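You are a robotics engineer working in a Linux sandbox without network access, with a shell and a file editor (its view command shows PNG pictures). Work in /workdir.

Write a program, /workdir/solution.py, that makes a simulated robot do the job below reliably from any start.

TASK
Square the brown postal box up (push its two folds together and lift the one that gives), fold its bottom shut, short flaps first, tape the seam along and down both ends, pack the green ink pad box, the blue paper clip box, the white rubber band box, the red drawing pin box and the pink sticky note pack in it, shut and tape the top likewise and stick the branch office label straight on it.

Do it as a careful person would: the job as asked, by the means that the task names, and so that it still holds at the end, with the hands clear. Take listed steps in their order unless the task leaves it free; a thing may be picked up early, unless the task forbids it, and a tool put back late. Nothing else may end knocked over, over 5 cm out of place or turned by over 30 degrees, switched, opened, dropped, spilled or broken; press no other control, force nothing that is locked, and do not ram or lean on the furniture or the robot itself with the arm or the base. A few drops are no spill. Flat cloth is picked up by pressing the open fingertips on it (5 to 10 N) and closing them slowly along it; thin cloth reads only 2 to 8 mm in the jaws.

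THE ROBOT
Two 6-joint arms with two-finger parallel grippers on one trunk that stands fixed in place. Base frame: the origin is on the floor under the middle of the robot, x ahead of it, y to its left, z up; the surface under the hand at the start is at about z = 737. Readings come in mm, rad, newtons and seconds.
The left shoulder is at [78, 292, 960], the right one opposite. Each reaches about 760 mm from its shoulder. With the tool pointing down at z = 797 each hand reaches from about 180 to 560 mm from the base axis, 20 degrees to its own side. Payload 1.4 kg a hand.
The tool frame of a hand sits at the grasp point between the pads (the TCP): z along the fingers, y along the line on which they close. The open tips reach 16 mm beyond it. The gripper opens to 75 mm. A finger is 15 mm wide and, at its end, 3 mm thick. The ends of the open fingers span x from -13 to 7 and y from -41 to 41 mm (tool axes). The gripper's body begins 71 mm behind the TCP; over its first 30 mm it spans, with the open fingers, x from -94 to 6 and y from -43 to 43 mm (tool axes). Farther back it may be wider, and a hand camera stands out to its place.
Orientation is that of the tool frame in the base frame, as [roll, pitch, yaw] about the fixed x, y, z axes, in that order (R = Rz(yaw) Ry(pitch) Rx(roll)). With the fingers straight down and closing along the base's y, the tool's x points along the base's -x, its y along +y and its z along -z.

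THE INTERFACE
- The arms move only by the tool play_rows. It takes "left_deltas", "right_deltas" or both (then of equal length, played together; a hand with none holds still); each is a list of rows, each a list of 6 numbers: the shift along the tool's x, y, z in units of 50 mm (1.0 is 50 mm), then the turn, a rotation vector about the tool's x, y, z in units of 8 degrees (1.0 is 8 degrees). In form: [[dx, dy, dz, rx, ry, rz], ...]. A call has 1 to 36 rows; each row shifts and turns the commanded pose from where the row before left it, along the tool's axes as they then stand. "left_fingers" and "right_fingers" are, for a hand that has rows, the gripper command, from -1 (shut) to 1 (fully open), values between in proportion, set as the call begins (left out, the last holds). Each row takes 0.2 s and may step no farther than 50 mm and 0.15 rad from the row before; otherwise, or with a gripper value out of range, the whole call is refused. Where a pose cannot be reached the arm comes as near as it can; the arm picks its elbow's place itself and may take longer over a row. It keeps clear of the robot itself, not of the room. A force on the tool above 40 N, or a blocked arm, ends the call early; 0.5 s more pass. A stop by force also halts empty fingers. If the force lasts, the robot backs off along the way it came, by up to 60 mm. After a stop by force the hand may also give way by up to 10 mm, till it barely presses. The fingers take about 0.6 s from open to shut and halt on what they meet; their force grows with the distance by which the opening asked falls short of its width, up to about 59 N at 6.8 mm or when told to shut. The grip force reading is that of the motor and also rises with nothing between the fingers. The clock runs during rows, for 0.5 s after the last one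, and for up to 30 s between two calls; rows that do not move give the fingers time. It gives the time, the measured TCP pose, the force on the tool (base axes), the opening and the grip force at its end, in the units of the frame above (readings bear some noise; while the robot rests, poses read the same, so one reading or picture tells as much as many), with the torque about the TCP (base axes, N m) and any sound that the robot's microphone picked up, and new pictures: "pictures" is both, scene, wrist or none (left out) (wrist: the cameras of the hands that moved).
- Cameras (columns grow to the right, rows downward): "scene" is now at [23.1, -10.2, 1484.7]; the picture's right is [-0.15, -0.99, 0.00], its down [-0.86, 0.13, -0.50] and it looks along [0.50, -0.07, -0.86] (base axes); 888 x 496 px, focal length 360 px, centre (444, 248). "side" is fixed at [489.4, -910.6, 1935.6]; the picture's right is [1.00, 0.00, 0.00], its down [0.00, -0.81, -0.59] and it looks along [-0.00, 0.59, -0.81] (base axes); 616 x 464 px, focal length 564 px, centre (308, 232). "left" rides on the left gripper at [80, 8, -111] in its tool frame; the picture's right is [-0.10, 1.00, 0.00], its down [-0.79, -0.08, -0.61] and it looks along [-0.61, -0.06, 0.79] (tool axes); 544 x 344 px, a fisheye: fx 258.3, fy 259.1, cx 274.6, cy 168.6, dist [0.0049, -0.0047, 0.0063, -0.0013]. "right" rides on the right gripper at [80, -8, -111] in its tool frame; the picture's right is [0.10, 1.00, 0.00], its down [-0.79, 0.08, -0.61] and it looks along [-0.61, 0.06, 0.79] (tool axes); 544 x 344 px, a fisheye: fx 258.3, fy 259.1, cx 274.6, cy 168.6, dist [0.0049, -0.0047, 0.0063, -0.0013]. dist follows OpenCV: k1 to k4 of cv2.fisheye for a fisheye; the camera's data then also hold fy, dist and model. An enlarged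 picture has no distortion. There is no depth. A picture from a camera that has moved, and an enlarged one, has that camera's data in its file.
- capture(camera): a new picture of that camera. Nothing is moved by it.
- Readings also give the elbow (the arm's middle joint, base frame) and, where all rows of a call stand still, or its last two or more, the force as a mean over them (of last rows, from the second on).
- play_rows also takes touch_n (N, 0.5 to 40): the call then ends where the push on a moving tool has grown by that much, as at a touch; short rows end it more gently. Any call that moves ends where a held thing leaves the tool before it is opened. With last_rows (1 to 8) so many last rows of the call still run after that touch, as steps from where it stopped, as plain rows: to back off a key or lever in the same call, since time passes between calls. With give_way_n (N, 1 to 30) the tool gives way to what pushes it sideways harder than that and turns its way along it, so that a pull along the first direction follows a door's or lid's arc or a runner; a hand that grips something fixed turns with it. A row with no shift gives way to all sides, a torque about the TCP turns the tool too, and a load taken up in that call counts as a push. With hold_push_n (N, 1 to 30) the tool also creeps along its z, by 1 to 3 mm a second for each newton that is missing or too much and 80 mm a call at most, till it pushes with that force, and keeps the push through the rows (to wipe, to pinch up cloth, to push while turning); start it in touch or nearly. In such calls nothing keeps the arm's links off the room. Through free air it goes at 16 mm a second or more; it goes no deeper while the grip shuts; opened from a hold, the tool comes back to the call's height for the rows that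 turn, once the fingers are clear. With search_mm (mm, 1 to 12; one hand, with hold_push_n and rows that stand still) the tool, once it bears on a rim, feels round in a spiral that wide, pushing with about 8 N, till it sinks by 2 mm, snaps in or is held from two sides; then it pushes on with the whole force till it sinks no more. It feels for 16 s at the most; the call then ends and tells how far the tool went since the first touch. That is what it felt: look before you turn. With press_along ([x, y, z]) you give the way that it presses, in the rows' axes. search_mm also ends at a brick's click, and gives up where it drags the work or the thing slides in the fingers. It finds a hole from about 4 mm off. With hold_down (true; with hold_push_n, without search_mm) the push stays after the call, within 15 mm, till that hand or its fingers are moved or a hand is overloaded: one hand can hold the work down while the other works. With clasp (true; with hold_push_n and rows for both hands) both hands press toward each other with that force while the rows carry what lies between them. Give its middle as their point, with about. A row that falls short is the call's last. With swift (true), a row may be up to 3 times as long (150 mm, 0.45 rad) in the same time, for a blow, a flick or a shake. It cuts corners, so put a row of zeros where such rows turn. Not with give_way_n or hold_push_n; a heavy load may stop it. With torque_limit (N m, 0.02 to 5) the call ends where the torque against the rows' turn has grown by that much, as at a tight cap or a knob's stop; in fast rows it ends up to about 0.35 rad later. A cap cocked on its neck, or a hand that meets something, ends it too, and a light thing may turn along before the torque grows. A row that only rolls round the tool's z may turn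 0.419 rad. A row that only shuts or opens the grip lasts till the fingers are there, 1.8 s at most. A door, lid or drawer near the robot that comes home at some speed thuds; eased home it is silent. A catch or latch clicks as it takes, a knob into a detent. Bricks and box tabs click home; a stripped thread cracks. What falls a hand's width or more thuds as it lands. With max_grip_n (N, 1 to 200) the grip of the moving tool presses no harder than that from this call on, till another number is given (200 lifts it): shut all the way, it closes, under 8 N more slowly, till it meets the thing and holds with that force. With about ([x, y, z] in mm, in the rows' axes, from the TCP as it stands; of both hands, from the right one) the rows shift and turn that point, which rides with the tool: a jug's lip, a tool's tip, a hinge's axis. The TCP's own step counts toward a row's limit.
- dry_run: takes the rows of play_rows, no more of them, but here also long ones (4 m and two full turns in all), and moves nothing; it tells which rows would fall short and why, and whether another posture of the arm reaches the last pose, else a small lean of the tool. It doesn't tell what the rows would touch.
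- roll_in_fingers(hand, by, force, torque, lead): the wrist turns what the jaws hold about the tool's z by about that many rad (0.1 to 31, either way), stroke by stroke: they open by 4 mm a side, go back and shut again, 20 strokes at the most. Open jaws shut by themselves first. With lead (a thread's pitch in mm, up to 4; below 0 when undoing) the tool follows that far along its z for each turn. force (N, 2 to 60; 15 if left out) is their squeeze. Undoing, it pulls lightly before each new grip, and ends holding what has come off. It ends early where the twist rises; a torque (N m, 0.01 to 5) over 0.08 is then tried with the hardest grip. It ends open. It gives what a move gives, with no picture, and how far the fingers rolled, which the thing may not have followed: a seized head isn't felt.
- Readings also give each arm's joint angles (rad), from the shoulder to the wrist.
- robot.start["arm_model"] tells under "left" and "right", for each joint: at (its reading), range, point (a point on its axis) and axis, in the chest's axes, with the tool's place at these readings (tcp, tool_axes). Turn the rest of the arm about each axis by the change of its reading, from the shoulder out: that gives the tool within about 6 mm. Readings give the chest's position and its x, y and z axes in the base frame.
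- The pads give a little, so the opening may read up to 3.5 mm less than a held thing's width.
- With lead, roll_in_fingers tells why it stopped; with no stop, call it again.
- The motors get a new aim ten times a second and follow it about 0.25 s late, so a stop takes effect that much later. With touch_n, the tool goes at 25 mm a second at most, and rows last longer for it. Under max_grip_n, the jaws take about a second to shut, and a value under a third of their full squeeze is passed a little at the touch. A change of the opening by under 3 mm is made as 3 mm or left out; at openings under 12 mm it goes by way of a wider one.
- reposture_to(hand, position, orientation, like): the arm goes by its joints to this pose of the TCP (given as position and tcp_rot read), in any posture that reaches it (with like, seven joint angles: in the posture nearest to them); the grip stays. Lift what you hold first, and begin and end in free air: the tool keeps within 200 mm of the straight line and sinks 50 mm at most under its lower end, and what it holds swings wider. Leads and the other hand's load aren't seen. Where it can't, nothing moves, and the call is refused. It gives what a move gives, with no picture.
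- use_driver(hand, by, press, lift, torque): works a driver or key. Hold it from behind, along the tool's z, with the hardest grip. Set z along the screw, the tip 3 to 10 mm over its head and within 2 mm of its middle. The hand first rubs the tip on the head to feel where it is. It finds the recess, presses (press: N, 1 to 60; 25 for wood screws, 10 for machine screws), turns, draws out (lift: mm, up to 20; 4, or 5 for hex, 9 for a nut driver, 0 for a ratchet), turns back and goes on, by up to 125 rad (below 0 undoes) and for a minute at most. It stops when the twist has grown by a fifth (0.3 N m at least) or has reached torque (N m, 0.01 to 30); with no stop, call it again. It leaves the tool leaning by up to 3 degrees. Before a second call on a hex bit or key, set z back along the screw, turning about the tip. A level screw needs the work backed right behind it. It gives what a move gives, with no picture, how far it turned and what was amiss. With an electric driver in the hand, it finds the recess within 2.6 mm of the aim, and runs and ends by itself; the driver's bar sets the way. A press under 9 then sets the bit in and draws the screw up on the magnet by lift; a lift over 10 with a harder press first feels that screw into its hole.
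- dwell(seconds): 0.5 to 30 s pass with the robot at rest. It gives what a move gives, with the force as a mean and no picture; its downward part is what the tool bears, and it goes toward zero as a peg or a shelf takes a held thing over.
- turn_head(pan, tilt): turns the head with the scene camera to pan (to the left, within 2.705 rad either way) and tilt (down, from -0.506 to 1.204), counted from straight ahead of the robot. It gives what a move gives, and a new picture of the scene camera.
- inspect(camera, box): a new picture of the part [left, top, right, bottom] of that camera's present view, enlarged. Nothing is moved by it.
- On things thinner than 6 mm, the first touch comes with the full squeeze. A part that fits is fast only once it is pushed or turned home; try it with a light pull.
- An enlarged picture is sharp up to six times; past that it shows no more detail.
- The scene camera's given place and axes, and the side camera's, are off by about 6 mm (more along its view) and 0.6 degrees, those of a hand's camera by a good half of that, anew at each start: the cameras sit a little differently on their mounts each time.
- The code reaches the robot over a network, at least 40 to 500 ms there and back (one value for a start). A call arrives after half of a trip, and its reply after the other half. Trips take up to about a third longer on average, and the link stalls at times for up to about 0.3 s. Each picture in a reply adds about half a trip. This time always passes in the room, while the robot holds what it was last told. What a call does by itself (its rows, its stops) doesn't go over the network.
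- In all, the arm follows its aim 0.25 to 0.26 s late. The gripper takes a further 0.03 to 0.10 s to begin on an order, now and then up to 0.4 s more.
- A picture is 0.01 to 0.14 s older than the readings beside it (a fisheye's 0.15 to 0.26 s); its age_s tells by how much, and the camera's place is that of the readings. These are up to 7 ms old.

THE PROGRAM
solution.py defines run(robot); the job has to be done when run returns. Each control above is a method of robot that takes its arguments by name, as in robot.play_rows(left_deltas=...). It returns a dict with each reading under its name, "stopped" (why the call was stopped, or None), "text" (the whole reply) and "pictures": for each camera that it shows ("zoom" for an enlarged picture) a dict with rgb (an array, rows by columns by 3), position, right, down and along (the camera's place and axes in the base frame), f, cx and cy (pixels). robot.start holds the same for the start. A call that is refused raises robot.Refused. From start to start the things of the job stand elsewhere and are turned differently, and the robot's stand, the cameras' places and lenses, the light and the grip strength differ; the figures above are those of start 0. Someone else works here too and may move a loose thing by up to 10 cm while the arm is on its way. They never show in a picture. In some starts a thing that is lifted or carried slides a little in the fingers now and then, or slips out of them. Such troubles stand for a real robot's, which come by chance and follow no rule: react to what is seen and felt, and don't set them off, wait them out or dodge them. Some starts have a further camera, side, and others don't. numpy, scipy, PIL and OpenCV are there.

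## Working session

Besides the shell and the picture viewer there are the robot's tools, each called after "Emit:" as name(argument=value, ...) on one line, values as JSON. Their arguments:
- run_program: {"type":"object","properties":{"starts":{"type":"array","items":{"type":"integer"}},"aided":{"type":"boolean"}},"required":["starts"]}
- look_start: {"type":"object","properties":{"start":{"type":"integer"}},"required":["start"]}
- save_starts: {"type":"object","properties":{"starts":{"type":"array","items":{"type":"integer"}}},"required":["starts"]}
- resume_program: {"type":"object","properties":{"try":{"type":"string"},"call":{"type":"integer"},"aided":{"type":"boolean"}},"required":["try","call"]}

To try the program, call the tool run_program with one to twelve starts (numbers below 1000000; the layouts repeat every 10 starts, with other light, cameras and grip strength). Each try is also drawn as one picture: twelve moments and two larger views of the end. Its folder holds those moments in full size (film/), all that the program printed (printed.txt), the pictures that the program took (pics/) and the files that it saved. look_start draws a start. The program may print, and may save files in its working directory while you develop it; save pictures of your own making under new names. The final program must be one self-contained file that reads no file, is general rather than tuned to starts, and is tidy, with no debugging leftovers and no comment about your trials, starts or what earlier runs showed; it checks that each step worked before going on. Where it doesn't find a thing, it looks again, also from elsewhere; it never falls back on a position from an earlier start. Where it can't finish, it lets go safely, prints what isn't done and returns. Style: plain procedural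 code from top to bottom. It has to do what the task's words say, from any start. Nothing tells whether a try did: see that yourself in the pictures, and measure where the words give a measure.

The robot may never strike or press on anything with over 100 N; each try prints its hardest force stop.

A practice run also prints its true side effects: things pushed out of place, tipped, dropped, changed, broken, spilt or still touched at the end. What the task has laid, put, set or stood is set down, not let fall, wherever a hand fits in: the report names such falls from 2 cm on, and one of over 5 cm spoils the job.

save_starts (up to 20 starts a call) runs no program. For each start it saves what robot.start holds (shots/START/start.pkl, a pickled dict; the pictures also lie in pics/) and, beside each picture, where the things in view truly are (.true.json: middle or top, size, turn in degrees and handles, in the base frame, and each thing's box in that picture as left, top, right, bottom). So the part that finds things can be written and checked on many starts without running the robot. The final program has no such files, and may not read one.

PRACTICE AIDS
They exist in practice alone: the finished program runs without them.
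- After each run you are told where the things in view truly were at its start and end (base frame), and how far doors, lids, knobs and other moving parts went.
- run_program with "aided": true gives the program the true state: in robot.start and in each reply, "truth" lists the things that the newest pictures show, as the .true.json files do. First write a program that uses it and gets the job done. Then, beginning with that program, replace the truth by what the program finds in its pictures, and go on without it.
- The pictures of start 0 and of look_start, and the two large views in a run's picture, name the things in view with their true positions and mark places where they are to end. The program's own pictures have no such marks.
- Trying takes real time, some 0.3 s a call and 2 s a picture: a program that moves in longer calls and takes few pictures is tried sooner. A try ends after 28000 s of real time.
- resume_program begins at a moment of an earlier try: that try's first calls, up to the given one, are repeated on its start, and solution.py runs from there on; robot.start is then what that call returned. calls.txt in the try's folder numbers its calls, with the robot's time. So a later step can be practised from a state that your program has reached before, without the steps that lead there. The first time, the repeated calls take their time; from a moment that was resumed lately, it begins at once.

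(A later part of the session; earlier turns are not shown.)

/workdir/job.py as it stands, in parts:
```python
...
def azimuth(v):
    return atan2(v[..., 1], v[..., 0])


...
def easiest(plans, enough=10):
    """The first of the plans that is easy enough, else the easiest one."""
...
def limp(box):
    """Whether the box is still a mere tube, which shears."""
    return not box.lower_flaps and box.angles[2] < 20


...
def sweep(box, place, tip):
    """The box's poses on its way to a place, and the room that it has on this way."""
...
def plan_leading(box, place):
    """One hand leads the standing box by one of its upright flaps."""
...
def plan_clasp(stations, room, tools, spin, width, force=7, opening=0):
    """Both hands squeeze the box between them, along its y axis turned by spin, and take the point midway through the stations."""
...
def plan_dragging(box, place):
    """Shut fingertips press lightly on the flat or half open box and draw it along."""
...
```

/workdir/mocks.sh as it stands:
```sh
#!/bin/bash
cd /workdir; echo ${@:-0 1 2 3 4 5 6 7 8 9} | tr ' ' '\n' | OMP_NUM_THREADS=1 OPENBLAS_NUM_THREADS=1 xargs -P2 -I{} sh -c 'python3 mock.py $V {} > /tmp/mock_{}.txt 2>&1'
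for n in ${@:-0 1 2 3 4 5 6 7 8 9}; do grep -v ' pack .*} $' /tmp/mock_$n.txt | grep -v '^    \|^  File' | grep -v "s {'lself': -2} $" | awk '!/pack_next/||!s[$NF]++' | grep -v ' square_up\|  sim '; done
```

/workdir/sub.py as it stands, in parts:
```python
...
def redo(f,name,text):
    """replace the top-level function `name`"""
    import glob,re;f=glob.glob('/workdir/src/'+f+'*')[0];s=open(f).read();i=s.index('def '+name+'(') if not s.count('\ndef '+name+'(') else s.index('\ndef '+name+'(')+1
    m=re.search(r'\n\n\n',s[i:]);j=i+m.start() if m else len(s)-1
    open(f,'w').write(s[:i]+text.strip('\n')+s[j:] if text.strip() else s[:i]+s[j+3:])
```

```bash
cd /workdir && cat src/00_basics.py src/30_plan.py src/90_main.py
```

```text
"""Squares up a flat postal box, shuts and tapes its bottom, packs it, shuts and tapes its top and labels it.

Lengths are in mm, angles in degrees and forces in N. Places are in the base frame unless told otherwise.
"""
import contextlib
import itertools
import re
from collections import namedtuple
from types import SimpleNamespace

import cv2
import numpy as np
from scipy.spatial.transform import Rotation

S = SimpleNamespace()  # all that is known about the robot and the room during a run


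def trace(name): pass  # DEV
def troubled(): pass  # DEV
class Failed(Exception):
    """A step of the job did not work."""


class Strayed(Failed):
    """An arm has left its path without meeting anything."""


# ---------------------------------------------------------------- geometry

X, Y, Z = np.eye(3)
NIL = np.zeros(3)


def vec(*values):
    return np.array(values, float)


def cos(angle):
    return np.cos(np.radians(angle))


def sin(angle):
    return np.sin(np.radians(angle))


def atan2(y, x):
    return np.degrees(np.arctan2(y, x))


def wrap(angle, period=360):
    return (angle + period / 2) % period - period / 2


def dot(a, b):
    return np.einsum("...i,...i", a, b)


def norm(v):
    return np.sqrt(dot(v, v))


def unit(v):
    return v / (norm(v)[..., None] + 1e-12)


def level(azimuth):
    """The horizontal unit vector with this azimuth."""
    return np.stack([cos(azimuth), sin(azimuth), np.zeros(np.shape(azimuth))], -1)


def azimuth(v):
    return atan2(v[..., 1], v[..., 0])


def turn(axis, angle=1.0):
    """The rotation by angle about a unit axis, or by a rotation vector alone."""
    return Rotation.from_rotvec(np.radians(axis * angle)).as_matrix()


def turn_vector(R):
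    return np.degrees(Rotation.from_matrix(R).as_rotvec())


def axes(z, x):
    """The frame with this z axis whose x axis is as near to x as it can be."""
    z = unit(z)
    x = unit(x - z * (x @ z))
    return np.stack([x, np.cross(z, x), z], -1)


def pointing(heading, dip, roll=0):
    """A tool's axes with the fingers along a heading and dip; the camera is underneath, or rolled toward the left."""
    return turn(Z, heading) @ turn(Y, 90 + dip) @ turn(Z, roll)
# ---------------------------------------------------------------- keeping clear of things

Solid = namedtuple("Solid", "centre R half")
# Balls (x, y, z, radius) that cover the gripper's body and camera, and one finger from its pad outward.
HAND_BALLS = np.array([(x, y, -86, 27) for x in (-16, -72) for y in (-21, 21)]
                      + [(-44, 0, -122, 34), (10, 0, -126, 15), (38, 0, -126, 15), (64, 0, -126, 15), (89, 0, -123, 24)], float)
FINGER_BALLS = np.array([(3, 2, 12, 4.5), (-9, 2, 12, 4.5), (-2, 4, -8, 9), (-22, 4, -8, 8), (-4, 6, -32, 11), (-24, 6, -32, 11),
                         (-44, 5, -32, 9), (-6, 8, -58, 13), (-36, 8, -58, 13), (-68, 6, -58, 11)])


def cover(hand, q, gaps=None, load=None):
    """Balls that cover the arm, from its foot out to its load: their centres for each row of q, and their radii."""
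    poses, load = posture(hand, q), load or S.arm[hand].load
    line = poses.pivots - 190 * Z * (np.arange(6) == 0)[:, None]
    centres, radii = [], []
    for joint, (count, radius) in enumerate(((3, 52), (4, 48), (5, 40), (2, 36))):
        along = np.arange(1, count + 1)[:, None] / count
        centres.append(line[:, joint, None] * (1 - along) + line[:, joint + 1, None] * along)
        radii += [radius] * count
    half_gaps = np.array([S.arm[hand].gap if gap is None else gap for gap in gaps or [None]])[:, None, None] / 2
    for balls, side in [(HAND_BALLS, 0), (FINGER_BALLS, 1), (FINGER_BALLS * vec(1, -1, 1, 1), -1)] + ([(load.balls, 0)] if load else []):
        centres.append(poses.p[:, None] + (balls[:, :3] + side * half_gaps * Y) @ poses.R.transpose(0, 2, 1))
        radii += list(balls[:, 3])
    return np.concatenate(centres, 1), np.array(radii)


def distance(solid, points):
    beyond = abs((points - solid.centre) @ solid.R) - solid.half
    return norm(np.maximum(beyond, 0)) + np.minimum(np.maximum(np.maximum(beyond[..., 0], beyond[..., 1]), beyond[..., 2]), 0)


def room_round(points, ignored, radii=0):
    """The least room between balls and the things in the room."""
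    centre, R, half = map(np.array, zip(*[solid for name in S.solids if name not in ignored for solid in S.solids[name]]))
    gaps = distance(Solid(centre[:, None], R, half[:, None]), points.reshape(-1, 3)).min(0)
    return (gaps.reshape(points.shape[:-1]) - radii).min(-1)


def between(a, a_radii, b, b_radii):
    """The room between two sets of balls, row by row."""
    squares = dot(a, a)[:, :, None] + dot(b, b)[:, None] - 2 * a @ b.transpose(0, 2, 1)
    return (np.sqrt(abs(squares)) - a_radii[:, None] - b_radii).min((1, 2))


def clearance(covers, touching=(), moving=HANDS):
    """The least room around the moving arms for each row of their covers."""
    padded = [(centres, radii + np.where(radii > 35, 20, 7.5)) for centres, radii in covers.values()]  # most round the arms' links
    room = [between(*padded[0], *padded[1])] if len(covers) == 2 else []
    for hand in covers.keys() & moving:
        centres, radii = covers[hand]
        room.append(between(centres[:, :10], radii[:10], centres[:, 14:], radii[14:]))
        room.append(norm((centres[:, 13] - SHOULDER[hand])[:, :2]) - 70)  # right over the shoulder, the arm would swing round
        centres, radii = centres[:, 4:], radii[4:]
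        room.append(room_round(centres, touching, radii))
        room.append((centres[..., 2] - radii).min(1) - S.table + 12 * ("table" in touching))
    return np.min(np.broadcast_arrays(*room), 0)


def room_beside(solid, paths):
    """The least room between a solid and an empty hand and its arm on their path."""
    (hand, aims), = paths.items()
    centres, radii = cover(hand, joints_for(hand, aims)[0], [aim.gap for aim in aims], NOTHING)
    return (distance(solid, centres) - radii)[:, 4:].min()


# Lists of aims by hand, and how easily the arms follow them: the least of their spare range (degrees) and room (mm).
Plan = namedtuple("Plan", "ease paths choice", defaults=(None,))


def rate(paths, touching=(), choice=None, load=None):
    """The plan for these paths; load is what the right hand will carry by then."""
    covers, spare = {}, np.inf
    for hand, aims in paths.items():
        q, margin = joints_for(hand, aims)
        if margin.min() < -15:
            return Plan(margin.min(), paths, choice)
        asked = q + SOFTNESS * torques(posture(hand, q), np.array([aim.p for aim in aims]), np.array([aim.force for aim in aims]))
        spare = min(spare, margin.min(), (asked - JOINT_MIN).min() + 4, (JOINT_MAX - asked).min() + 4)
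        if abs(asked - q).max() > 5:  # the robot refuses a pose that lies in its own body, even if the arm never gets there
            centres, radii = cover(hand, asked, load=NOTHING)
            spare = min(spare, (distance(S.solids["robot"][0], centres) - radii)[:, 4:].min())
        covers[hand] = cover(hand, q, [aim.gap for aim in aims], load if hand == "right" else None)
    return Plan(min(spare, clearance(covers, touching).min()), paths, choice)


def easiest(plans, enough=10):
    """The first of the plans that is easy enough, else the easiest one."""
    best = Plan(-np.inf, {})
    for plan in plans:
        best = plan if plan.ease > best.ease else best
        if best.ease >= enough:
            break
    return best


def both(plan_for):
    """One plan out of those for either hand."""
    left, right = map(plan_for, HANDS)
    return Plan(min(left.ease, right.ease), {**left.paths, **right.paths}, right.choice)


def feasible(plan):
    print("   ease", repr(plan.ease) if hasattr(plan.ease, "why") else "%.0f" % plan.ease) if plan.ease < 5 else None  # DEV
    if plan.ease < -4:
        raise Failed("the arms have no room or reach for the next move")
    return plan


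def part(paths, first, end=None):
    return {hand: aims[first:end] for hand, aims in paths.items()}


def starts(paths):
    return {hand: aims[0] for hand, aims in paths.items()}


def by_preference(*ranges):
    """All combinations of the values, those with early values first."""
    picks = sorted(itertools.product(*[range(len(values)) for values in ranges]), key=lambda pick: sum(i * i for i in pick))
    return [tuple(values[i] for values, i in zip(ranges, pick)) for pick in picks]


PACE = vec(4.5, 5, 6, 7, 7, 8)  # how far each joint goes in one row of a free move


def free_way(goals, pace, berth):
    """The hands' aims, row by row, on their way through free air to their goals, round whatever is in the way."""
    start = np.array([S.arm[hand].q for hand in HANDS])
    end = np.array([joints_for(hand, [goals[hand]])[0][0] if hand in goals else S.arm[hand].q for hand in HANDS])
    moving = np.array([[hand in goals] for hand in HANDS])

    def rows_of(stops):
        legs = [np.linspace(a, b, int(np.ceil((abs(b - a) / PACE).max() / pace)) + 1)[1:] for a, b in zip(stops, stops[1:])]
        return np.concatenate([[stops[0]]] + legs)

    def shortfall(rows):
        rows = np.insert(rows, np.arange(1, len(rows)), (rows[1:] + rows[:-1]) / 2, 0)
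        room = clearance({hand: cover(hand, rows[:, i], [goals.get(hand, S.arm[hand].aim).gap]) for i, hand in enumerate(HANDS)}, moving=goals)
        ramp = 2.0 * np.arange(len(rows)) - 2
        return (np.minimum(berth, np.minimum(room[0] + ramp, room[-1] + ramp[::-1])) - room).max()

    random, routes = S.random, [[start, end]]
    for spread in np.linspace(3, 35, 500):
        shares = np.sort(random.uniform(-0.2, 1.2, (2, 2, 1)), 0).clip(0, 1)[:random.integers(1, 3)]
        detours = start + (end - start) * shares + moving * spread * (random.normal(size=(len(shares), 2, 6)) * 0.6 - vec(0, 0.7, 0.3, 0, 0, 0))
        routes.append([start, *np.where(moving, np.clip(detours, JOINT_MIN + 8, JOINT_MAX - 8), start), end])
    best, least = None, np.inf
    for rows in sorted(map(rows_of, routes), key=len):
        value = shortfall(rows)
        if value < least:
            best, least = rows, value
        if value <= 0:
            break
    if least > 15:
        raise Failed("there is no free way for the arms")
    poses = {hand: posture(hand, best[1:-1, HANDS.index(hand)]) for hand in goals}
    return {hand: [Aim(p, R, at=NIL) for p, R in zip(poses[hand].p, poses[hand].R)] + [goals[hand]] for hand in goals}


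def travel(goals, rest=1, pace=1.0, **options):
    """Take the hands through free air to their goals."""
    for berth in (22, 45, 70):
        with contextlib.suppress(Strayed):
            play({hand: aims + aims[-1:] * rest for hand, aims in free_way(goals, pace, berth).items()}, **options)
            print("   astray", astray(*goals).round()) if astray(*goals) > 16 else None  # DEV
            if astray(*goals) < 35:
                return
            for hand in goals:
                start_afresh(hand)
    raise Failed("the arms did not get through")
# ---------------------------------------------------------------- the job

PLATFORM, MAST = (-36, 0, 412, 860, 0, 870), (-10, 0, 90, 90, 0, 1500)


def begin(robot):
    S.robot, S.reply, S.scene_error = robot, robot.start, NO_ERROR
    S.arm = {hand: SimpleNamespace(error=USUAL_ERROR, load=None, gap=gap(hand), heading=np.zeros(6),
                                   sent=Aim(*read_pose(hand), at=NIL)) for hand in HANDS}
    for hand in HANDS:
        take_over(hand)
    S.view = {camera: view_of(robot.start["pictures"][camera], camera) for camera in HANDS + ("scene",)}
    S.table = 825  # until the table has been seen, keep well above it and short of its far half
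    S.solids = {"robot": solids_of([PLATFORM, MAST], np.zeros(4)),
                "card": solids_of([(750, 0, 400, 900, 0, 1020)], np.zeros(4))}
    S.place, S.box_seen, S.heard, S.strip_laid = {}, None, "", False
    S.random, S.squeeze = np.random.default_rng(0), 18


def let_go(kept=LABEL):
    """After a mishap, take the hands off the box, and put back what they still hold unless it is to be kept."""
    for hand in HANDS:
        arm, now = S.arm[hand], shifted(feel(hand, NIL), NIL)
        if arm.load and arm.load.thing is not LABEL and gap(hand) < 10:
            S.place[arm.load.thing.name] = np.r_[now.p[:2], S.table, 0]
            arm.load = None
        way = [opened(now, 0 if arm.load else min(75, gap(hand) + 12))]
        while len(way) < 14 and clearance({hand: cover(hand, joints_for(hand, way[-1:])[0])})[0] < 15:
            steps = [shifted(way[-1], 15 * unit(Z - back * now.R[:, 2])) for back in sorted((0, 0.7, 2), reverse=len(way) < 3)]
            way.append(easiest((rate({hand: [step]}, S.solids.keys() - {"robot"}, step) for step in steps), enough=2).choice)
        move({hand: way[:1] + list(itertools.takewhile(lambda aim: joints_for(hand, [aim])[1][0] > 0, way[1:]))}, mm=12)
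    for hand in HANDS:
        if S.arm[hand].load and S.arm[hand].load.thing is not kept:
            put_back(hand)


def withdraw():
    let_go(kept=None)
    travel({hand: resting(hand) for hand in HANDS})


def stand_up():
    if S.box.lying:
        carry(place_for(azimuth(S.home), (), 90).choice if S.box.lower_flaps else place_for(azimuth(S.home), FOLDING, 90).choice, 90)
    if S.box.lying:
        raise Failed("the box still lies on its side")


def turn_for_taping():
    bring_box(azimuth(S.home) + 55, plan_taping)


def overturn():
    if not S.box.lower_flaps:
        bring_box(azimuth(S.home) + 20, lambda box: plan_overturning(box, box.place))
        carry(place_for(S.box.place[3], (), 180).choice, 180)
    stand_up()
    if not S.box.lower_flaps:
        raise Failed("the box still stands bottom up")


def set_for_packing():
    S.packing = packing_order()
    bring_box(azimuth(S.home), plan_all_packing)


def shutting(end):
    return [(f"creasing the right {end} flap", crease_short_flap, "right", "left"),
            (f"creasing the left {end} flap", crease_short_flap, "left", "right"),
            (f"folding the near {end} flap", fold_near_flap),
            (f"folding the far {end} flap", fold_far_flap),
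            (f"turning the box for taping its {end}", turn_for_taping),
            (f"taping the {end}", tape_seam)]


STEPS = [("looking round", survey),
         ("squaring the box up", square_up),
         ("standing it bottom up", stand_up),
         *shutting("bottom"),
         ("turning the box over", overturn),
         ("setting it for packing", set_for_packing),
         *[(f"packing thing {index + 1} of {len(GOODS)}", pack_next) for index in range(len(GOODS))],
         *shutting("top"),
         ("putting the tape gun back", put_gun_home),
         ("laying the label on", lay_label),
         ("pressing the label down", press_label)]
ATTEMPTS = 9


def recover(name, mishap):
    """Tell of a mishap and get the hands clear."""
    print(f"Trouble with {name}: {mishap}.")
    troubled()  # DEV
    for _ in range(3):
        try:
            return let_go()
        except (Failed, S.robot.Refused) as further:
            print(f"Trouble with letting go: {further}.")


def carried_out(name, step, *arguments):
    """Try a step until it has worked. Tells whether it did."""
    for _ in range(ATTEMPTS):
        try:
            step(*arguments)
            return True
        except (Failed, S.robot.Refused) as mishap:
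            recover(name, mishap)
    return False


def run(robot):
    begin(robot)
    undone, stuck = [], False
    for name, step, *arguments in STEPS:
        if stuck or not carried_out(name, step, *arguments):
            undone.append(name)
            stuck = stuck or step is not put_gun_home
    carried_out("taking the hands away", withdraw)
    print("Not done: " + "; ".join(undone) + "." if undone else "The parcel is packed, taped and labelled.")
```

```bash
cd /workdir && cat src/20_motion.py; cat s.sh x.sh; cat mock.py; cat stress.py; cat exp.py; cat full.py
```

```text
# ---------------------------------------------------------------- moving and feeling

# What a hand carries and by which grip: its weight and, in the tool's frame, its centre and the balls that cover it.
Load = namedtuple("Load", "thing grip weight centre balls")
NOTHING = Load(None, None, 0, NIL, np.zeros((0, 4)))


def read_pose(hand):
    return vec(*S.reply[hand + "_position"]), Rotation.from_euler("xyz", S.reply[hand + "_tcp_rot"]).as_matrix()


def read_joints(hand):
    return joints_for(hand, [Aim(*read_pose(hand), at=NIL)], NO_ERROR)[0][0]


def gap(hand):
    return S.reply[hand + "_finger_gap"]


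def true_joints(hand, effort=0):
    arm, q = S.arm[hand], read_joints(hand)
    return q + arm.error[0] + sag(hand, q, arm.heading, effort + load_torques(hand, posture(hand, q)))


def take_over(hand):
    """Carry on from where the arm stands, whatever it was meant to do."""
    arm = S.arm[hand]
    arm.q = true_joints(hand)
    now = posture(hand, arm.q)
    arm.aim = Aim(now.p, now.R, at=NIL)


def start_afresh(hand, stopped=False):
    """Make the pose that an arm has got to its commanded pose; a stop has done so by itself."""
    S.arm[hand].sent = Aim(*read_pose(hand), at=NIL)
    if not stopped:
        with contextlib.suppress(S.robot.Refused):
            S.reply = S.robot.reposture_to(hand=hand, position=S.reply[hand + "_position"], orientation=S.reply[hand + "_tcp_rot"])
    take_over(hand)


def feel(hand, at=None):
    """Where the tool truly is and with what force it pushes, from the lag of its motors."""
    arm = S.arm[hand]
    at = arm.aim.at if at is None else at
    now = posture(hand, true_joints(hand))
    lag = joints_for(hand, [arm.sent], NO_ERROR)[0][0] - read_joints(hand)
    lag -= 0.8 * FRICTION * arm.heading.clip(-1, 1) + SOFTNESS * load_torques(hand, now)
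    levers = torques(now, now.p + now.R @ at, np.eye(3)).T
    rows = np.vstack([levers * (SOFTNESS / FRICTION)[:, None], np.eye(3) / 20])
    force = np.linalg.lstsq(rows, np.r_[lag / FRICTION, NIL], rcond=None)[0]
    now = posture(hand, true_joints(hand, levers @ force))
    return Aim(now.p + now.R @ at, now.R, force, at)


def astray(*hands):
    """How far the hands are from their aims at the most."""
    return max(norm(feel(hand).p - S.arm[hand].aim.p) for hand in hands)


def gone_slack(hand):
    """Whether the motors bear next to nothing although they have been told to push."""
    borne = norm(vec(*S.reply[hand + "_force"]))
    return borne < 5 and min(norm(S.arm[hand].aim.force), norm(feel(hand).force)) > borne + 9


def blend(a, b, count):
    """Even steps from the aim a to the aim b."""
    swing = turn_vector(a.R.T @ b.R)
    return [Aim(a.p + (b.p - a.p) * s, a.R @ turn(swing, s), a.force + (b.force - a.force) * s, a.at + (b.at - a.at) * s, b.gap)
            for s in np.arange(1, count + 1) / count]


def step_count(a, b, mm, deg):
    shift = norm(b.p - a.p - a.R @ (b.at - a.at))
    return int(np.ceil(max(shift / mm, norm(turn_vector(a.R.T @ b.R)) / deg, norm(b.force - a.force) / 4, 1e-6)))


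def commands(hand, aims):
    """The poses to ask for so that the soft arm truly follows the aims and pushes as they say."""
    arm = S.arm[hand]
    q = joints_for(hand, aims)[0]
    headings = []
    for step in np.diff(q, axis=0, prepend=[arm.q]):
        arm.heading = arm.heading + (np.sign(step) - arm.heading) * np.minimum(1, abs(step) / 0.4)
        headings.append(arm.heading)
    arm.q, arm.aim = q[-1], aims[-1]
    poses = posture(hand, q)
    effort = torques(poses, np.array([a.p for a in aims]), np.array([a.force for a in aims])) + load_torques(hand, poses)
    q = q - arm.error[0] - sag(hand, q, headings, effort) + FRICTION * headings + SOFTNESS * effort
    poses = posture(hand, np.clip(q, JOINT_MIN + 1.5, JOINT_MAX - 1.5), NO_ERROR)
    return [Aim(p, R, at=NIL) for p, R in zip(poses.p, poses.R)]


def play(paths, **options):
    """Send one aim a row for each hand in paths; the fingers are set as the first row begins."""
    rows, sources = {hand: [] for hand in paths}, []
    for index, goals in enumerate(zip(*[commands(hand, aims) for hand, aims in paths.items()])):
        count = max(step_count(S.arm[hand].sent, goal, 49, 8.4) for hand, goal in zip(paths, goals))
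        sources += [index] * count
        for hand, goal in zip(paths, goals):
            for pose in blend(S.arm[hand].sent, goal, count):
                last, S.arm[hand].sent = S.arm[hand].sent, pose
                rows[hand].append(np.r_[(pose.p - last.p) @ last.R / 50, turn_vector(last.R.T @ pose.R) / 8].tolist())
    opening = any((aims[-1].gap or 0) > S.arm[hand].gap for hand, aims in paths.items())
    for hand, aims in paths.items():
        if aims[-1].gap is not None:
            S.arm[hand].gap = aims[-1].gap
            options[hand + "_fingers"] = float(aims[-1].gap / 37.5 - 1)
    for first in range(0, len(sources), 36):
        S.reply = S.robot.play_rows(**{hand + "_deltas": rows[hand][first:first + 36] for hand in rows}, **options)
        S.heard += str(S.reply.get("heard") or "")
        stopped, meant = S.reply["stopped"], {hand: S.arm[hand].aim for hand in HANDS}
        lost = [hand for hand in HANDS if stopped or hand + " hand out of reach" in S.reply["text"] or gone_slack(hand)]
        for hand in lost:
            start_afresh(hand, stopped and hand in paths)
        slip = re.search(r"row (\d+) \((\w+) hand\): the held thing left", stopped or "")
        if slip and not S.arm[slip[2]].load:  # a flap has merely come loose between the jaws
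            whole = {hand: paths.get(hand, [meant[hand]] * (sources[-1] + 1)) for hand in HANDS}
            return play(part(whole, sources[min(first + int(slip[1]), len(sources)) - 1]), **options)
        if opening and not stopped and "short by 0.0 mm" in S.reply["text"] and len(sources) <= 36:  # the wrist was under strain
            return play({hand: paths.get(hand, [meant[hand]])[-1:] for hand in HANDS}, **options)
        if lost:
            raise Failed(stopped) if stopped else Strayed("an arm did not follow its aim")


def move(paths, mm=25, deg=6, rest=1, **options):
    """Go straight through lists of aims, one for each hand; the hands pass their n-th aims together."""
    last, calls = {hand: S.arm[hand].aim for hand in paths}, []
    for index in range(max(map(len, paths.values()))):
        goals = {hand: aims[min(index, len(aims) - 1)] for hand, aims in paths.items()}
        count = max(step_count(last[hand], goals[hand], mm, deg) for hand in paths)
        if not calls or any(goals[hand].gap != last[hand].gap for hand in paths):
            calls.append({hand: [] for hand in paths})
        for hand in paths:
            calls[-1][hand] += blend(last[hand], goals[hand], count)
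        last = goals
    for call in calls:
        play({hand: aims + aims[-1:] * rest for hand, aims in call.items()}, **options)


def fingers(hand, opening, rows=3, **options):
    play({hand: [opened(S.arm[hand].aim, opening)] * rows}, **options)


def settle(*hands, within=1.2):
    """Nudge joints that friction has left short, till the free tools are where they are meant to be."""
    for _ in range(3):
        astray = []
        for hand in hands:
            arm, q = S.arm[hand], true_joints(hand)
            if norm(posture(hand, q).p - posture(hand, arm.q).p) > within:
                short = arm.q - q
                lead = np.sign(short) * np.maximum(np.sign(short) * (arm.heading + short / FRICTION), 0.7)
                arm.heading = np.where(abs(short) > 0.07, np.clip(lead, -2.5, 2.5), arm.heading)
                astray.append(hand)
        if not astray:
            return
        play({hand: [S.arm[hand].aim] * 2 for hand in astray})
#!/bin/bash
# s.sh n [context]: troubles of the last n runs
for d in $(ls -d /workdir/runs/*/ | sort -V | tail -${1:-1}); do echo "#### $(basename $d) $(grep -o '== [0-9a-z]* .*call [0-9]*' $d/out.txt | awk '{printf "%s:%s ", $2, $NF}' | sed 's/\b\(0\|4\|6\|1[2-5]\|17\|19\):[0-9]* //g') lifts $(grep -c 'offset span' $d/out.txt)"
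grep -B${2:-0} 'Trouble\|TEXT\|   in \|GAVE\|Error\| seat ' $d/out.txt | grep -v '^--\|STOPPED\|raise \|~~' | sed 's/ [bflr]b=[89][09]//g;s/array//g;s/  */ /g;s/ w=90//;s/Trouble with/!!/;s/; the commanded pose.*//;s/(the readings.*//' | cut -c1-170; done
#!/bin/bash
# x.sh run from to : log of these steps
awk "/^== $2 /,/== $3 /" /workdir/runs/$1*/out.txt | sed 's/ [bflr]b=[89][09]//g;s/array//g;s/  */ /g;s/ w=90//;s/Trouble with/!!/;s/; the commanded pose.*//;s/\[ /[/g' | grep -v '^ find\|^ stays\|^ gun gap\|STOPPED' | cut -c1-${4:-190}
"""kinematic mock of the whole job on the true layouts: python3 mock.py [-v] layouts..."""
from off import *
import json,io
V='-v' in sys.argv
def truth(n):
    T={}
    for m in(n,n+10,n+20,n+30):
        for f in glob.glob(f'/workdir/shots/{m}/pics/*.true.json'):
            j=json.load(open(f))
            for t in (j if isinstance(j,list) else j['things']): T.setdefault(t['name'].replace('brown postal box ',''),t)
    return T
LAY={0:(417,-60,-99,359,-502,-75),1:(568,119,-65,605,-331,-74),2:(469,143,-76,580,-300,-52),3:(478,71,-102,406,-366,-100),4:(556,168,-80,691,-254,-83),5:(402,53,-83,471,-401,-57),6:(457,-46,-87,492,-503,-90),7:(441,-59,-105,344,-509,-75),8:(458,-89,-111,320,-496,-99),9:(481,-118,-94,451,-566,-80)}
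M=SimpleNamespace()
def why(covers):
    r={'arms':between(*covers['left'],*covers['right']).min()}
    for h,(c,ra) in covers.items():
        r[h[0]+'self']=between(c[:,:10],ra[:10],c[:,14:],ra[14:]).min()
        for n in S.solids:
            k=slice(4,23) if n=='box' or n in M.touch else slice(4,None)
            for so in S.solids[n]:
                if n=='box' and M.nobox: continue
                r[h[0]+':'+n[:6]]=min(r.get(h[0]+':'+n[:6],99),(distance(so,c[:,k])-ra[k]).min())
    return r
def play(paths,**o):
    S.heard+='rip';M.rows+=max(map(len,paths.values()))+3.5;M.calls+=1;S.reply=[];cov={}
    for h in HANDS:
        a=paths.get(h,[S.arm[h].aim]);q,m=joints_for(h,a);cov[h]=cover(h,q,[x.gap for x in a])
        i=m.argmin();j=np.minimum(q[i]-JOINT_MIN,JOINT_MAX-q[i]);k=h[0]+(f'q{j.argmin()+1}' if j.min()<=m[i] else 'reach');M.r[k]=min(M.r.get(k,99),m[i])
        S.arm[h].q,S.arm[h].aim=q[-1],a[-1]
        if a[-1].gap is not None: M.was[h]=S.arm[h].gap or M.was[h];S.arm[h].gap=a[-1].gap
    for k,v in why(cov).items(): M.r[k]=min(M.r.get(k,99),v)
job.play=play;job.settle=lambda *a,**k:None;job.feel=lambda h,at=None:S.arm[h].aim;job.close_up=lambda *a:None
job.look_from=lambda g,pace=1:(job.travel({**{h:resting(h) for h in HANDS if not S.arm[h].load},**g}),[0]*len(g))[1];job.fit_box=lambda v,l,*a:(l[0]>50 and note_box(angles=90*WALLS),True)[1];job.find=lambda t,*a,**k:S.place[t.name]
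off_fit=job.fit;job.fit=lambda v,s,g,*a:Fit(g,1,1);D.trace=False;job.gap=lambda h:3 if M.was[h] in(44,36) else 21.8 if h=='right' else M.was[h]-20
for name in ('bare_stretches','check_tape','check_packed','check_label','check_feeder'): setattr(job,name,lambda *a,**k:None)
job.line_up=lambda v:[[[aim_on(S.box.place+vec(0,0,middle(S.box)+47.3,0),a) for a in l] for l in h] for h in (FIRST_HALF,SECOND_HALF)]
job.whiteness=lambda *a:1;job.check_label=lambda:label_place(S.box)
def setup(n):
    T=truth(n);vars(S).clear();S.table=T['green ink pad box']['centre'][2]-19;S.place={};S.box_seen=0;S.heard='';S.rubbing=None;S.squeeze=18;S.strip_laid=False;S.random=np.random.default_rng(0);S.reply=1;L=LAY[n];M.was={h:75 for h in HANDS}
    S.solids={"robot": solids_of([PLATFORM, MAST], np.zeros(4))}
    S.arm={h:SimpleNamespace(error=USUAL_ERROR,load=None,gap=75,heading=np.zeros(6),q=vec(*SURVEY[-1])) for h in HANDS}
    for h in HANDS: p=posture(h,S.arm[h].q);S.arm[h].aim=Aim(p.p,p.R,at=NIL)
    for g in GOODS: t=T[g.name];job.note(g,vec(*t['centre'][:2],S.table+8,wrap(t['yaw']+90,180)))
    G={0:(357,-327,-9),1:(577,-171,13),4:(603,-110,15),6:(447,-336,2),8:(382,-359,-10),9:(448,-388,-5)}.get(n,(*spot_on(vec(*L[:2],0,L[2]+90),vec(0,-280,0))[:2],L[2]+90));t=T.get('red tape gun',dict(centre=G,yaw=G[2]));job.note(GUN,vec(*t['centre'][:2],S.table,t['yaw']));job.note(LABEL,vec(*L[3:5],S.table,L[5]+90))
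    c=vec(*L[:2],S.table,L[2]+90);S.box=SimpleNamespace(place=np.r_[spot_on(c,75*Y),c[3]],lying=True,lower_flaps=0,angles=2*WALLS);note_box()
    g=np.array([S.place[x.name] for x in GOODS]);S.solids['wall']=solids_of([(0,410,2000,400,-500,1000)],g.mean(0))
    S.solids['card']=solids_of([(300,0,200,460,0,100),(340,0,200,460,0,200),(380,0,200,460,0,290)],c);note_homes()
class E(float):
    def __repr__(s): return '%d%s'%(max(s,-99),s.why)
    def __add__(s,o): return mk(float(s)+o,s.why)
def mk(v,w): e=E(v);e.why=w;return e
_rate=job.rate
def rate(paths,touching=(),choice=None,load=None):
    P=_rate(paths,touching,choice,load);r={};cov={}
    for h,a in paths.items():
        q,m=joints_for(h,a);i=m.argmin();j=np.minimum(q[i]-JOINT_MIN,JOINT_MAX-q[i]);k=j.argmin()
        r[h[0]+(f'q{k+1}'+'-+'[int(q[i,k]>(JOINT_MIN+JOINT_MAX)[k]/2)] if j.min()<=m[i] else 'reach')+f'@{i}']=m[i]-1
        if P.ease<-15 and m.min()<-15: break
        cov[h]=c,ra=cover(h,q,[x.gap for x in a],load if h=='right' else None)
        def put(n,v): r[f'{h[0]}:{n}@{v.argmin()}']=v.min()
        put('self',between(c[:,:10],ra[:10],c[:,14:],ra[14:]));c,ra=c[:,4:],ra[4:]
        for n in S.solids:
            if n not in touching: put(n[:3],np.min([(distance(s,c)-ra).min(1) for s in S.solids[n]],0))
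        put('table',(c[...,2]-ra-S.table)[:,ra>(9 if 'table' in touching else 0)].min(1))
    if len(cov)==2: put('arms',between(*cov['left'],*cov['right']))
    return P._replace(ease=mk(P.ease,min(r,key=r.get)))
job.rate=rate
def room(box,poses):
    low,high=extent(box);B=np.array([c+((low+high)/2+LATTICE*(high-low)/2-middle(box)*Z)@R.T for c,R in poses]);b=B[-1]
    r={n[:4]:min(distance(s,B).min() for s in S.solids[n])-5 for n in S.solids if n!='box'};r['edge']=within_table(b[[0,4,30,34,-35,-31,-5,-1]])+45
    k=min(r,key=r.get);return mk(r[k],k)
job.box_room=room
def boxat(x,y,yaw,lower=0,angles=90*WALLS): return SimpleNamespace(place=vec(x,y,S.table,yaw),lying=False,lower_flaps=lower,angles=angles)
def at(n,i): vars(S).clear();vars(S).update(pickle.load(open(f'/tmp/m_{n}_{i}.pkl','rb')))
def bare():
    for n in list(S.solids):
        if n!='robot': del S.solids[n]
if __name__=='__main__':
  for n in [int(a) for a in sys.argv[1:] if a!='-v'] or range(10):
    setup(n);M.rows=M.calls=0;print('L',n,S.home.round());t0=time.time()
    for i,(name,fn,*a) in list(enumerate(STEPS))[1:]:
        pickle.dump(vars(S),open(f'/tmp/m_{n}_{i}.pkl','wb'));M.r={};M.touch=[GUN.name] if 'gun' in fn.__name__ or 'tape' in fn.__name__ else [];M.nobox=any(k in fn.__name__ for k in('pack','fold_','square','stand','overt','set_for','turn_f','turn_b','tape'));t=time.time();err=''
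        try:
            with contextlib.redirect_stdout(io.StringIO()) as o: fn(*a)
        except Failed as e: err='FAILED '+str(e)[:20]+' @'+','.join(f.name for f in traceback.extract_tb(e.__traceback__)[2:-1])+' '
        err+=' '.join(dict.fromkeys(l.split()[-1] for l in o.getvalue().split('\n') if 'ease' in l))
        low={k:int(v) for k,v in M.r.items() if v<-2.9 and not ('pack_n' in fn.__name__ and k[2:5] in 'pin whi blu red gre')}
        if V or low or err: print(f'  {i} {fn.__name__} {(S.box.place-S.home)[[0,1,3]].round().astype(int)} {time.time()-t:.0f}s',low or '',err)
        if 'FAILED' in err: break
    print(f'  sim {M.rows*.2:.0f}s calls {M.calls} cpu {time.time()-t0:.0f}s')
"""stress.py seed count steps... : displace the box before a step and see whether the planners cope"""
from mock import *
rng=np.random.default_rng(int(sys.argv[1]));steps=[int(a) for a in sys.argv[3:]];t0=time.time();done={}
for k in range(int(sys.argv[2])):
    n,i=rng.integers(10),rng.choice(steps);at(n,i);S.strip_laid=False;p0=S.box.place;M.rows=M.calls=0;M.r={};M.touch=[];M.nobox=True;M.was={h:75 for h in HANDS}
    for h in HANDS: S.arm[h].aim=resting(h);S.arm[h].q=joints_for(h,[resting(h)])[0][0]
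    for _ in range(200):
        d=np.r_[level(rng.uniform(0,360))*rng.uniform(30,100),rng.uniform(-1,1)*rng.choice((15,60))*(i>1)];note_box(place=p0+d)
        if plan_standing(S.box).ease>-5: break
    p=S.box.place;err=''
    for a in range(2):
        try:
            with contextlib.redirect_stdout(io.StringIO()): STEPS[i][1](*STEPS[i][2:])
            err='';break
        except Failed as e: err=str(e)[:20]+' @'+','.join(f.name for f in traceback.extract_tb(e.__traceback__)[2:-1])
    done[int(i)]=done.get(i,0)+1
    if err: print('L',n,'step',i,p.round(),'d',d[[0,1,3]].round(),'now',S.box.place[[0,1,3]].round(),err,flush=True)
    if time.time()-t0>480: break
print(done)
from dev import *
def t():
    D.patience=9;D.trace=False
    p0=S.box.place
    for k,d in ((3,(-10,-50,0,-25)),(4,(0,0,0,0)),(2,(-20,40,0,-30)),(1,(0,0,0,0))):
        def only(box,place):
            b=moved(box,box.place);b.angles=box.angles.copy();b.angles[1:]=12.5;b.angles[k]=0;return plan_leading(b,place)
        job.MOVES[0]=only
        print('flap',k,only(S.box,p0+d).ease,*only(S.box,p0+d).paths)
        try: carry(p0+d)
        except Failed as e: print('FAILED',e);let_go()
    raise SystemError
def setup(steps): return [('t',t)]*25
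from dev import *
def setup(steps):
    D.patience=18;f=steps[16]
    def crease_top(): goods();f[1](*f[2:])
    steps[16]=(f[0],crease_top)
    return steps
```

```bash
cd /workdir && cp full.py exp.py && ./ed <<'EOF'
redo('62','plan_sliding','''def plan_clasping(box, place):
    """The box goes between two walls once its bottom is folded, and better by two corners once that is taped."""
    poses, room = sweep(box, place, 0)
    stations = [np.r_[centre + (28 if box.lower_flaps else 12) * Z, azimuth(R[:, 0])] for centre, R in poses]
    taped = box.lower_flaps or box.angles[1] == 90
    by_corners = easiest(plan_clasp(stations, room, tools, spin, 230, opening=44) for spin, tools in CORNER_TOOLS.items() if taped)
    if by_corners.ease >= min(room, 2):
        return by_corners
    stations[-1][3] += np.clip(place[3] - box.place[3], -2, 2)  # it lags as it is turned
    ways = ((0, 227, 10 if box.lower_flaps else 8), (-90, 157, 7), (90, 157, 7))
    by_walls = easiest(plan_clasp(stations, room, tools, *way) for way in ways for tools in SLIDING_TOOLS)
    if box.lower_flaps:  # the fingertips may slip on the walls of a heavy box
        by_walls = by_walls._replace(ease=min(by_walls.ease, 0))
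    return easiest((by_corners, by_walls))


def plan_sliding(box, place):
    """A limp box can only be led by a flap; one with an open top is best led so, too."""
    if box.lying:
        return plan_dragging(box, place)
    if limp(box):
        return plan_leading(box, place)
    if box.lower_flaps:
        return easiest((way(box, place) for way in (plan_leading, plan_clasping)), enough=2)
    return easiest((way(box, place) for way in (plan_clasping, plan_leading)), enough=-3)
''')
EOF
time ./mocks.sh | grep -v "16 crease.*box\|label.*branch"
```

```text
L 0 [417. -60. 736.  -9.]
  20 turn_for_taping [  6 -87  45] 23s  2rq4-@6
  21 tape_seam [  6 -87  45] 3s  2rq4-@6
L 1 [568. 119. 744.  25.]
  20 turn_for_taping [-67 -69  39] 8s  4rq6+@1
L 2 [469. 143. 748.  14.]
  21 tape_seam [ -9 -70  55] 2s {'arms': -3} 
L 3 [478.  71. 750. -12.]
  20 turn_for_taping [-54  65  93] 16s  4lq6+@8
L 4 [556. 168. 730.  10.]
  2 stand_up [ -94 -106   -2] 16s  1lq4-@0
  3 crease_short_flap [ -94 -106   -2] 5s  4rreach@0
  4 crease_short_flap [ -94 -106   -2] 0s  4rreach@0
  5 fold_near_flap [ -94 -106   -2] 1s  4rreach@0
  7 turn_for_taping [ -44 -120   54] 16s  2tape 3lreach@0
  9 overturn [-21 -66   9] 13s  3rq5-@0
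  20 turn_for_taping [-35 -96  53] 15s  4rq6+@1
L 5 [402.  53. 732.   7.]
  2 stand_up [-42 -42 -13] 32s  4r:rob@0
  20 turn_for_taping [ 48 -77  41] 15s  2r:rob@6
  21 tape_seam [ 48 -77  41] 1s  2r:rob@6
L 6 [457. -46. 742.   3.]
L 7 [441. -59. 730. -15.]
  20 turn_for_taping [-12 -17  56] 25s  0r:rob@6
  21 tape_seam [-12 -17  56] 1s  0r:rob@6
L 8 [458. -89. 734. -21.]
  20 turn_for_taping [  0 141  90] 35s  2rq4-@6
  21 tape_seam [  0 141  90] 1s  2rq4-@6
L 9 [ 481. -118.  739.   -4.]
real	5m14.406s
user	9m21.007s
sys	0m13.130s
```

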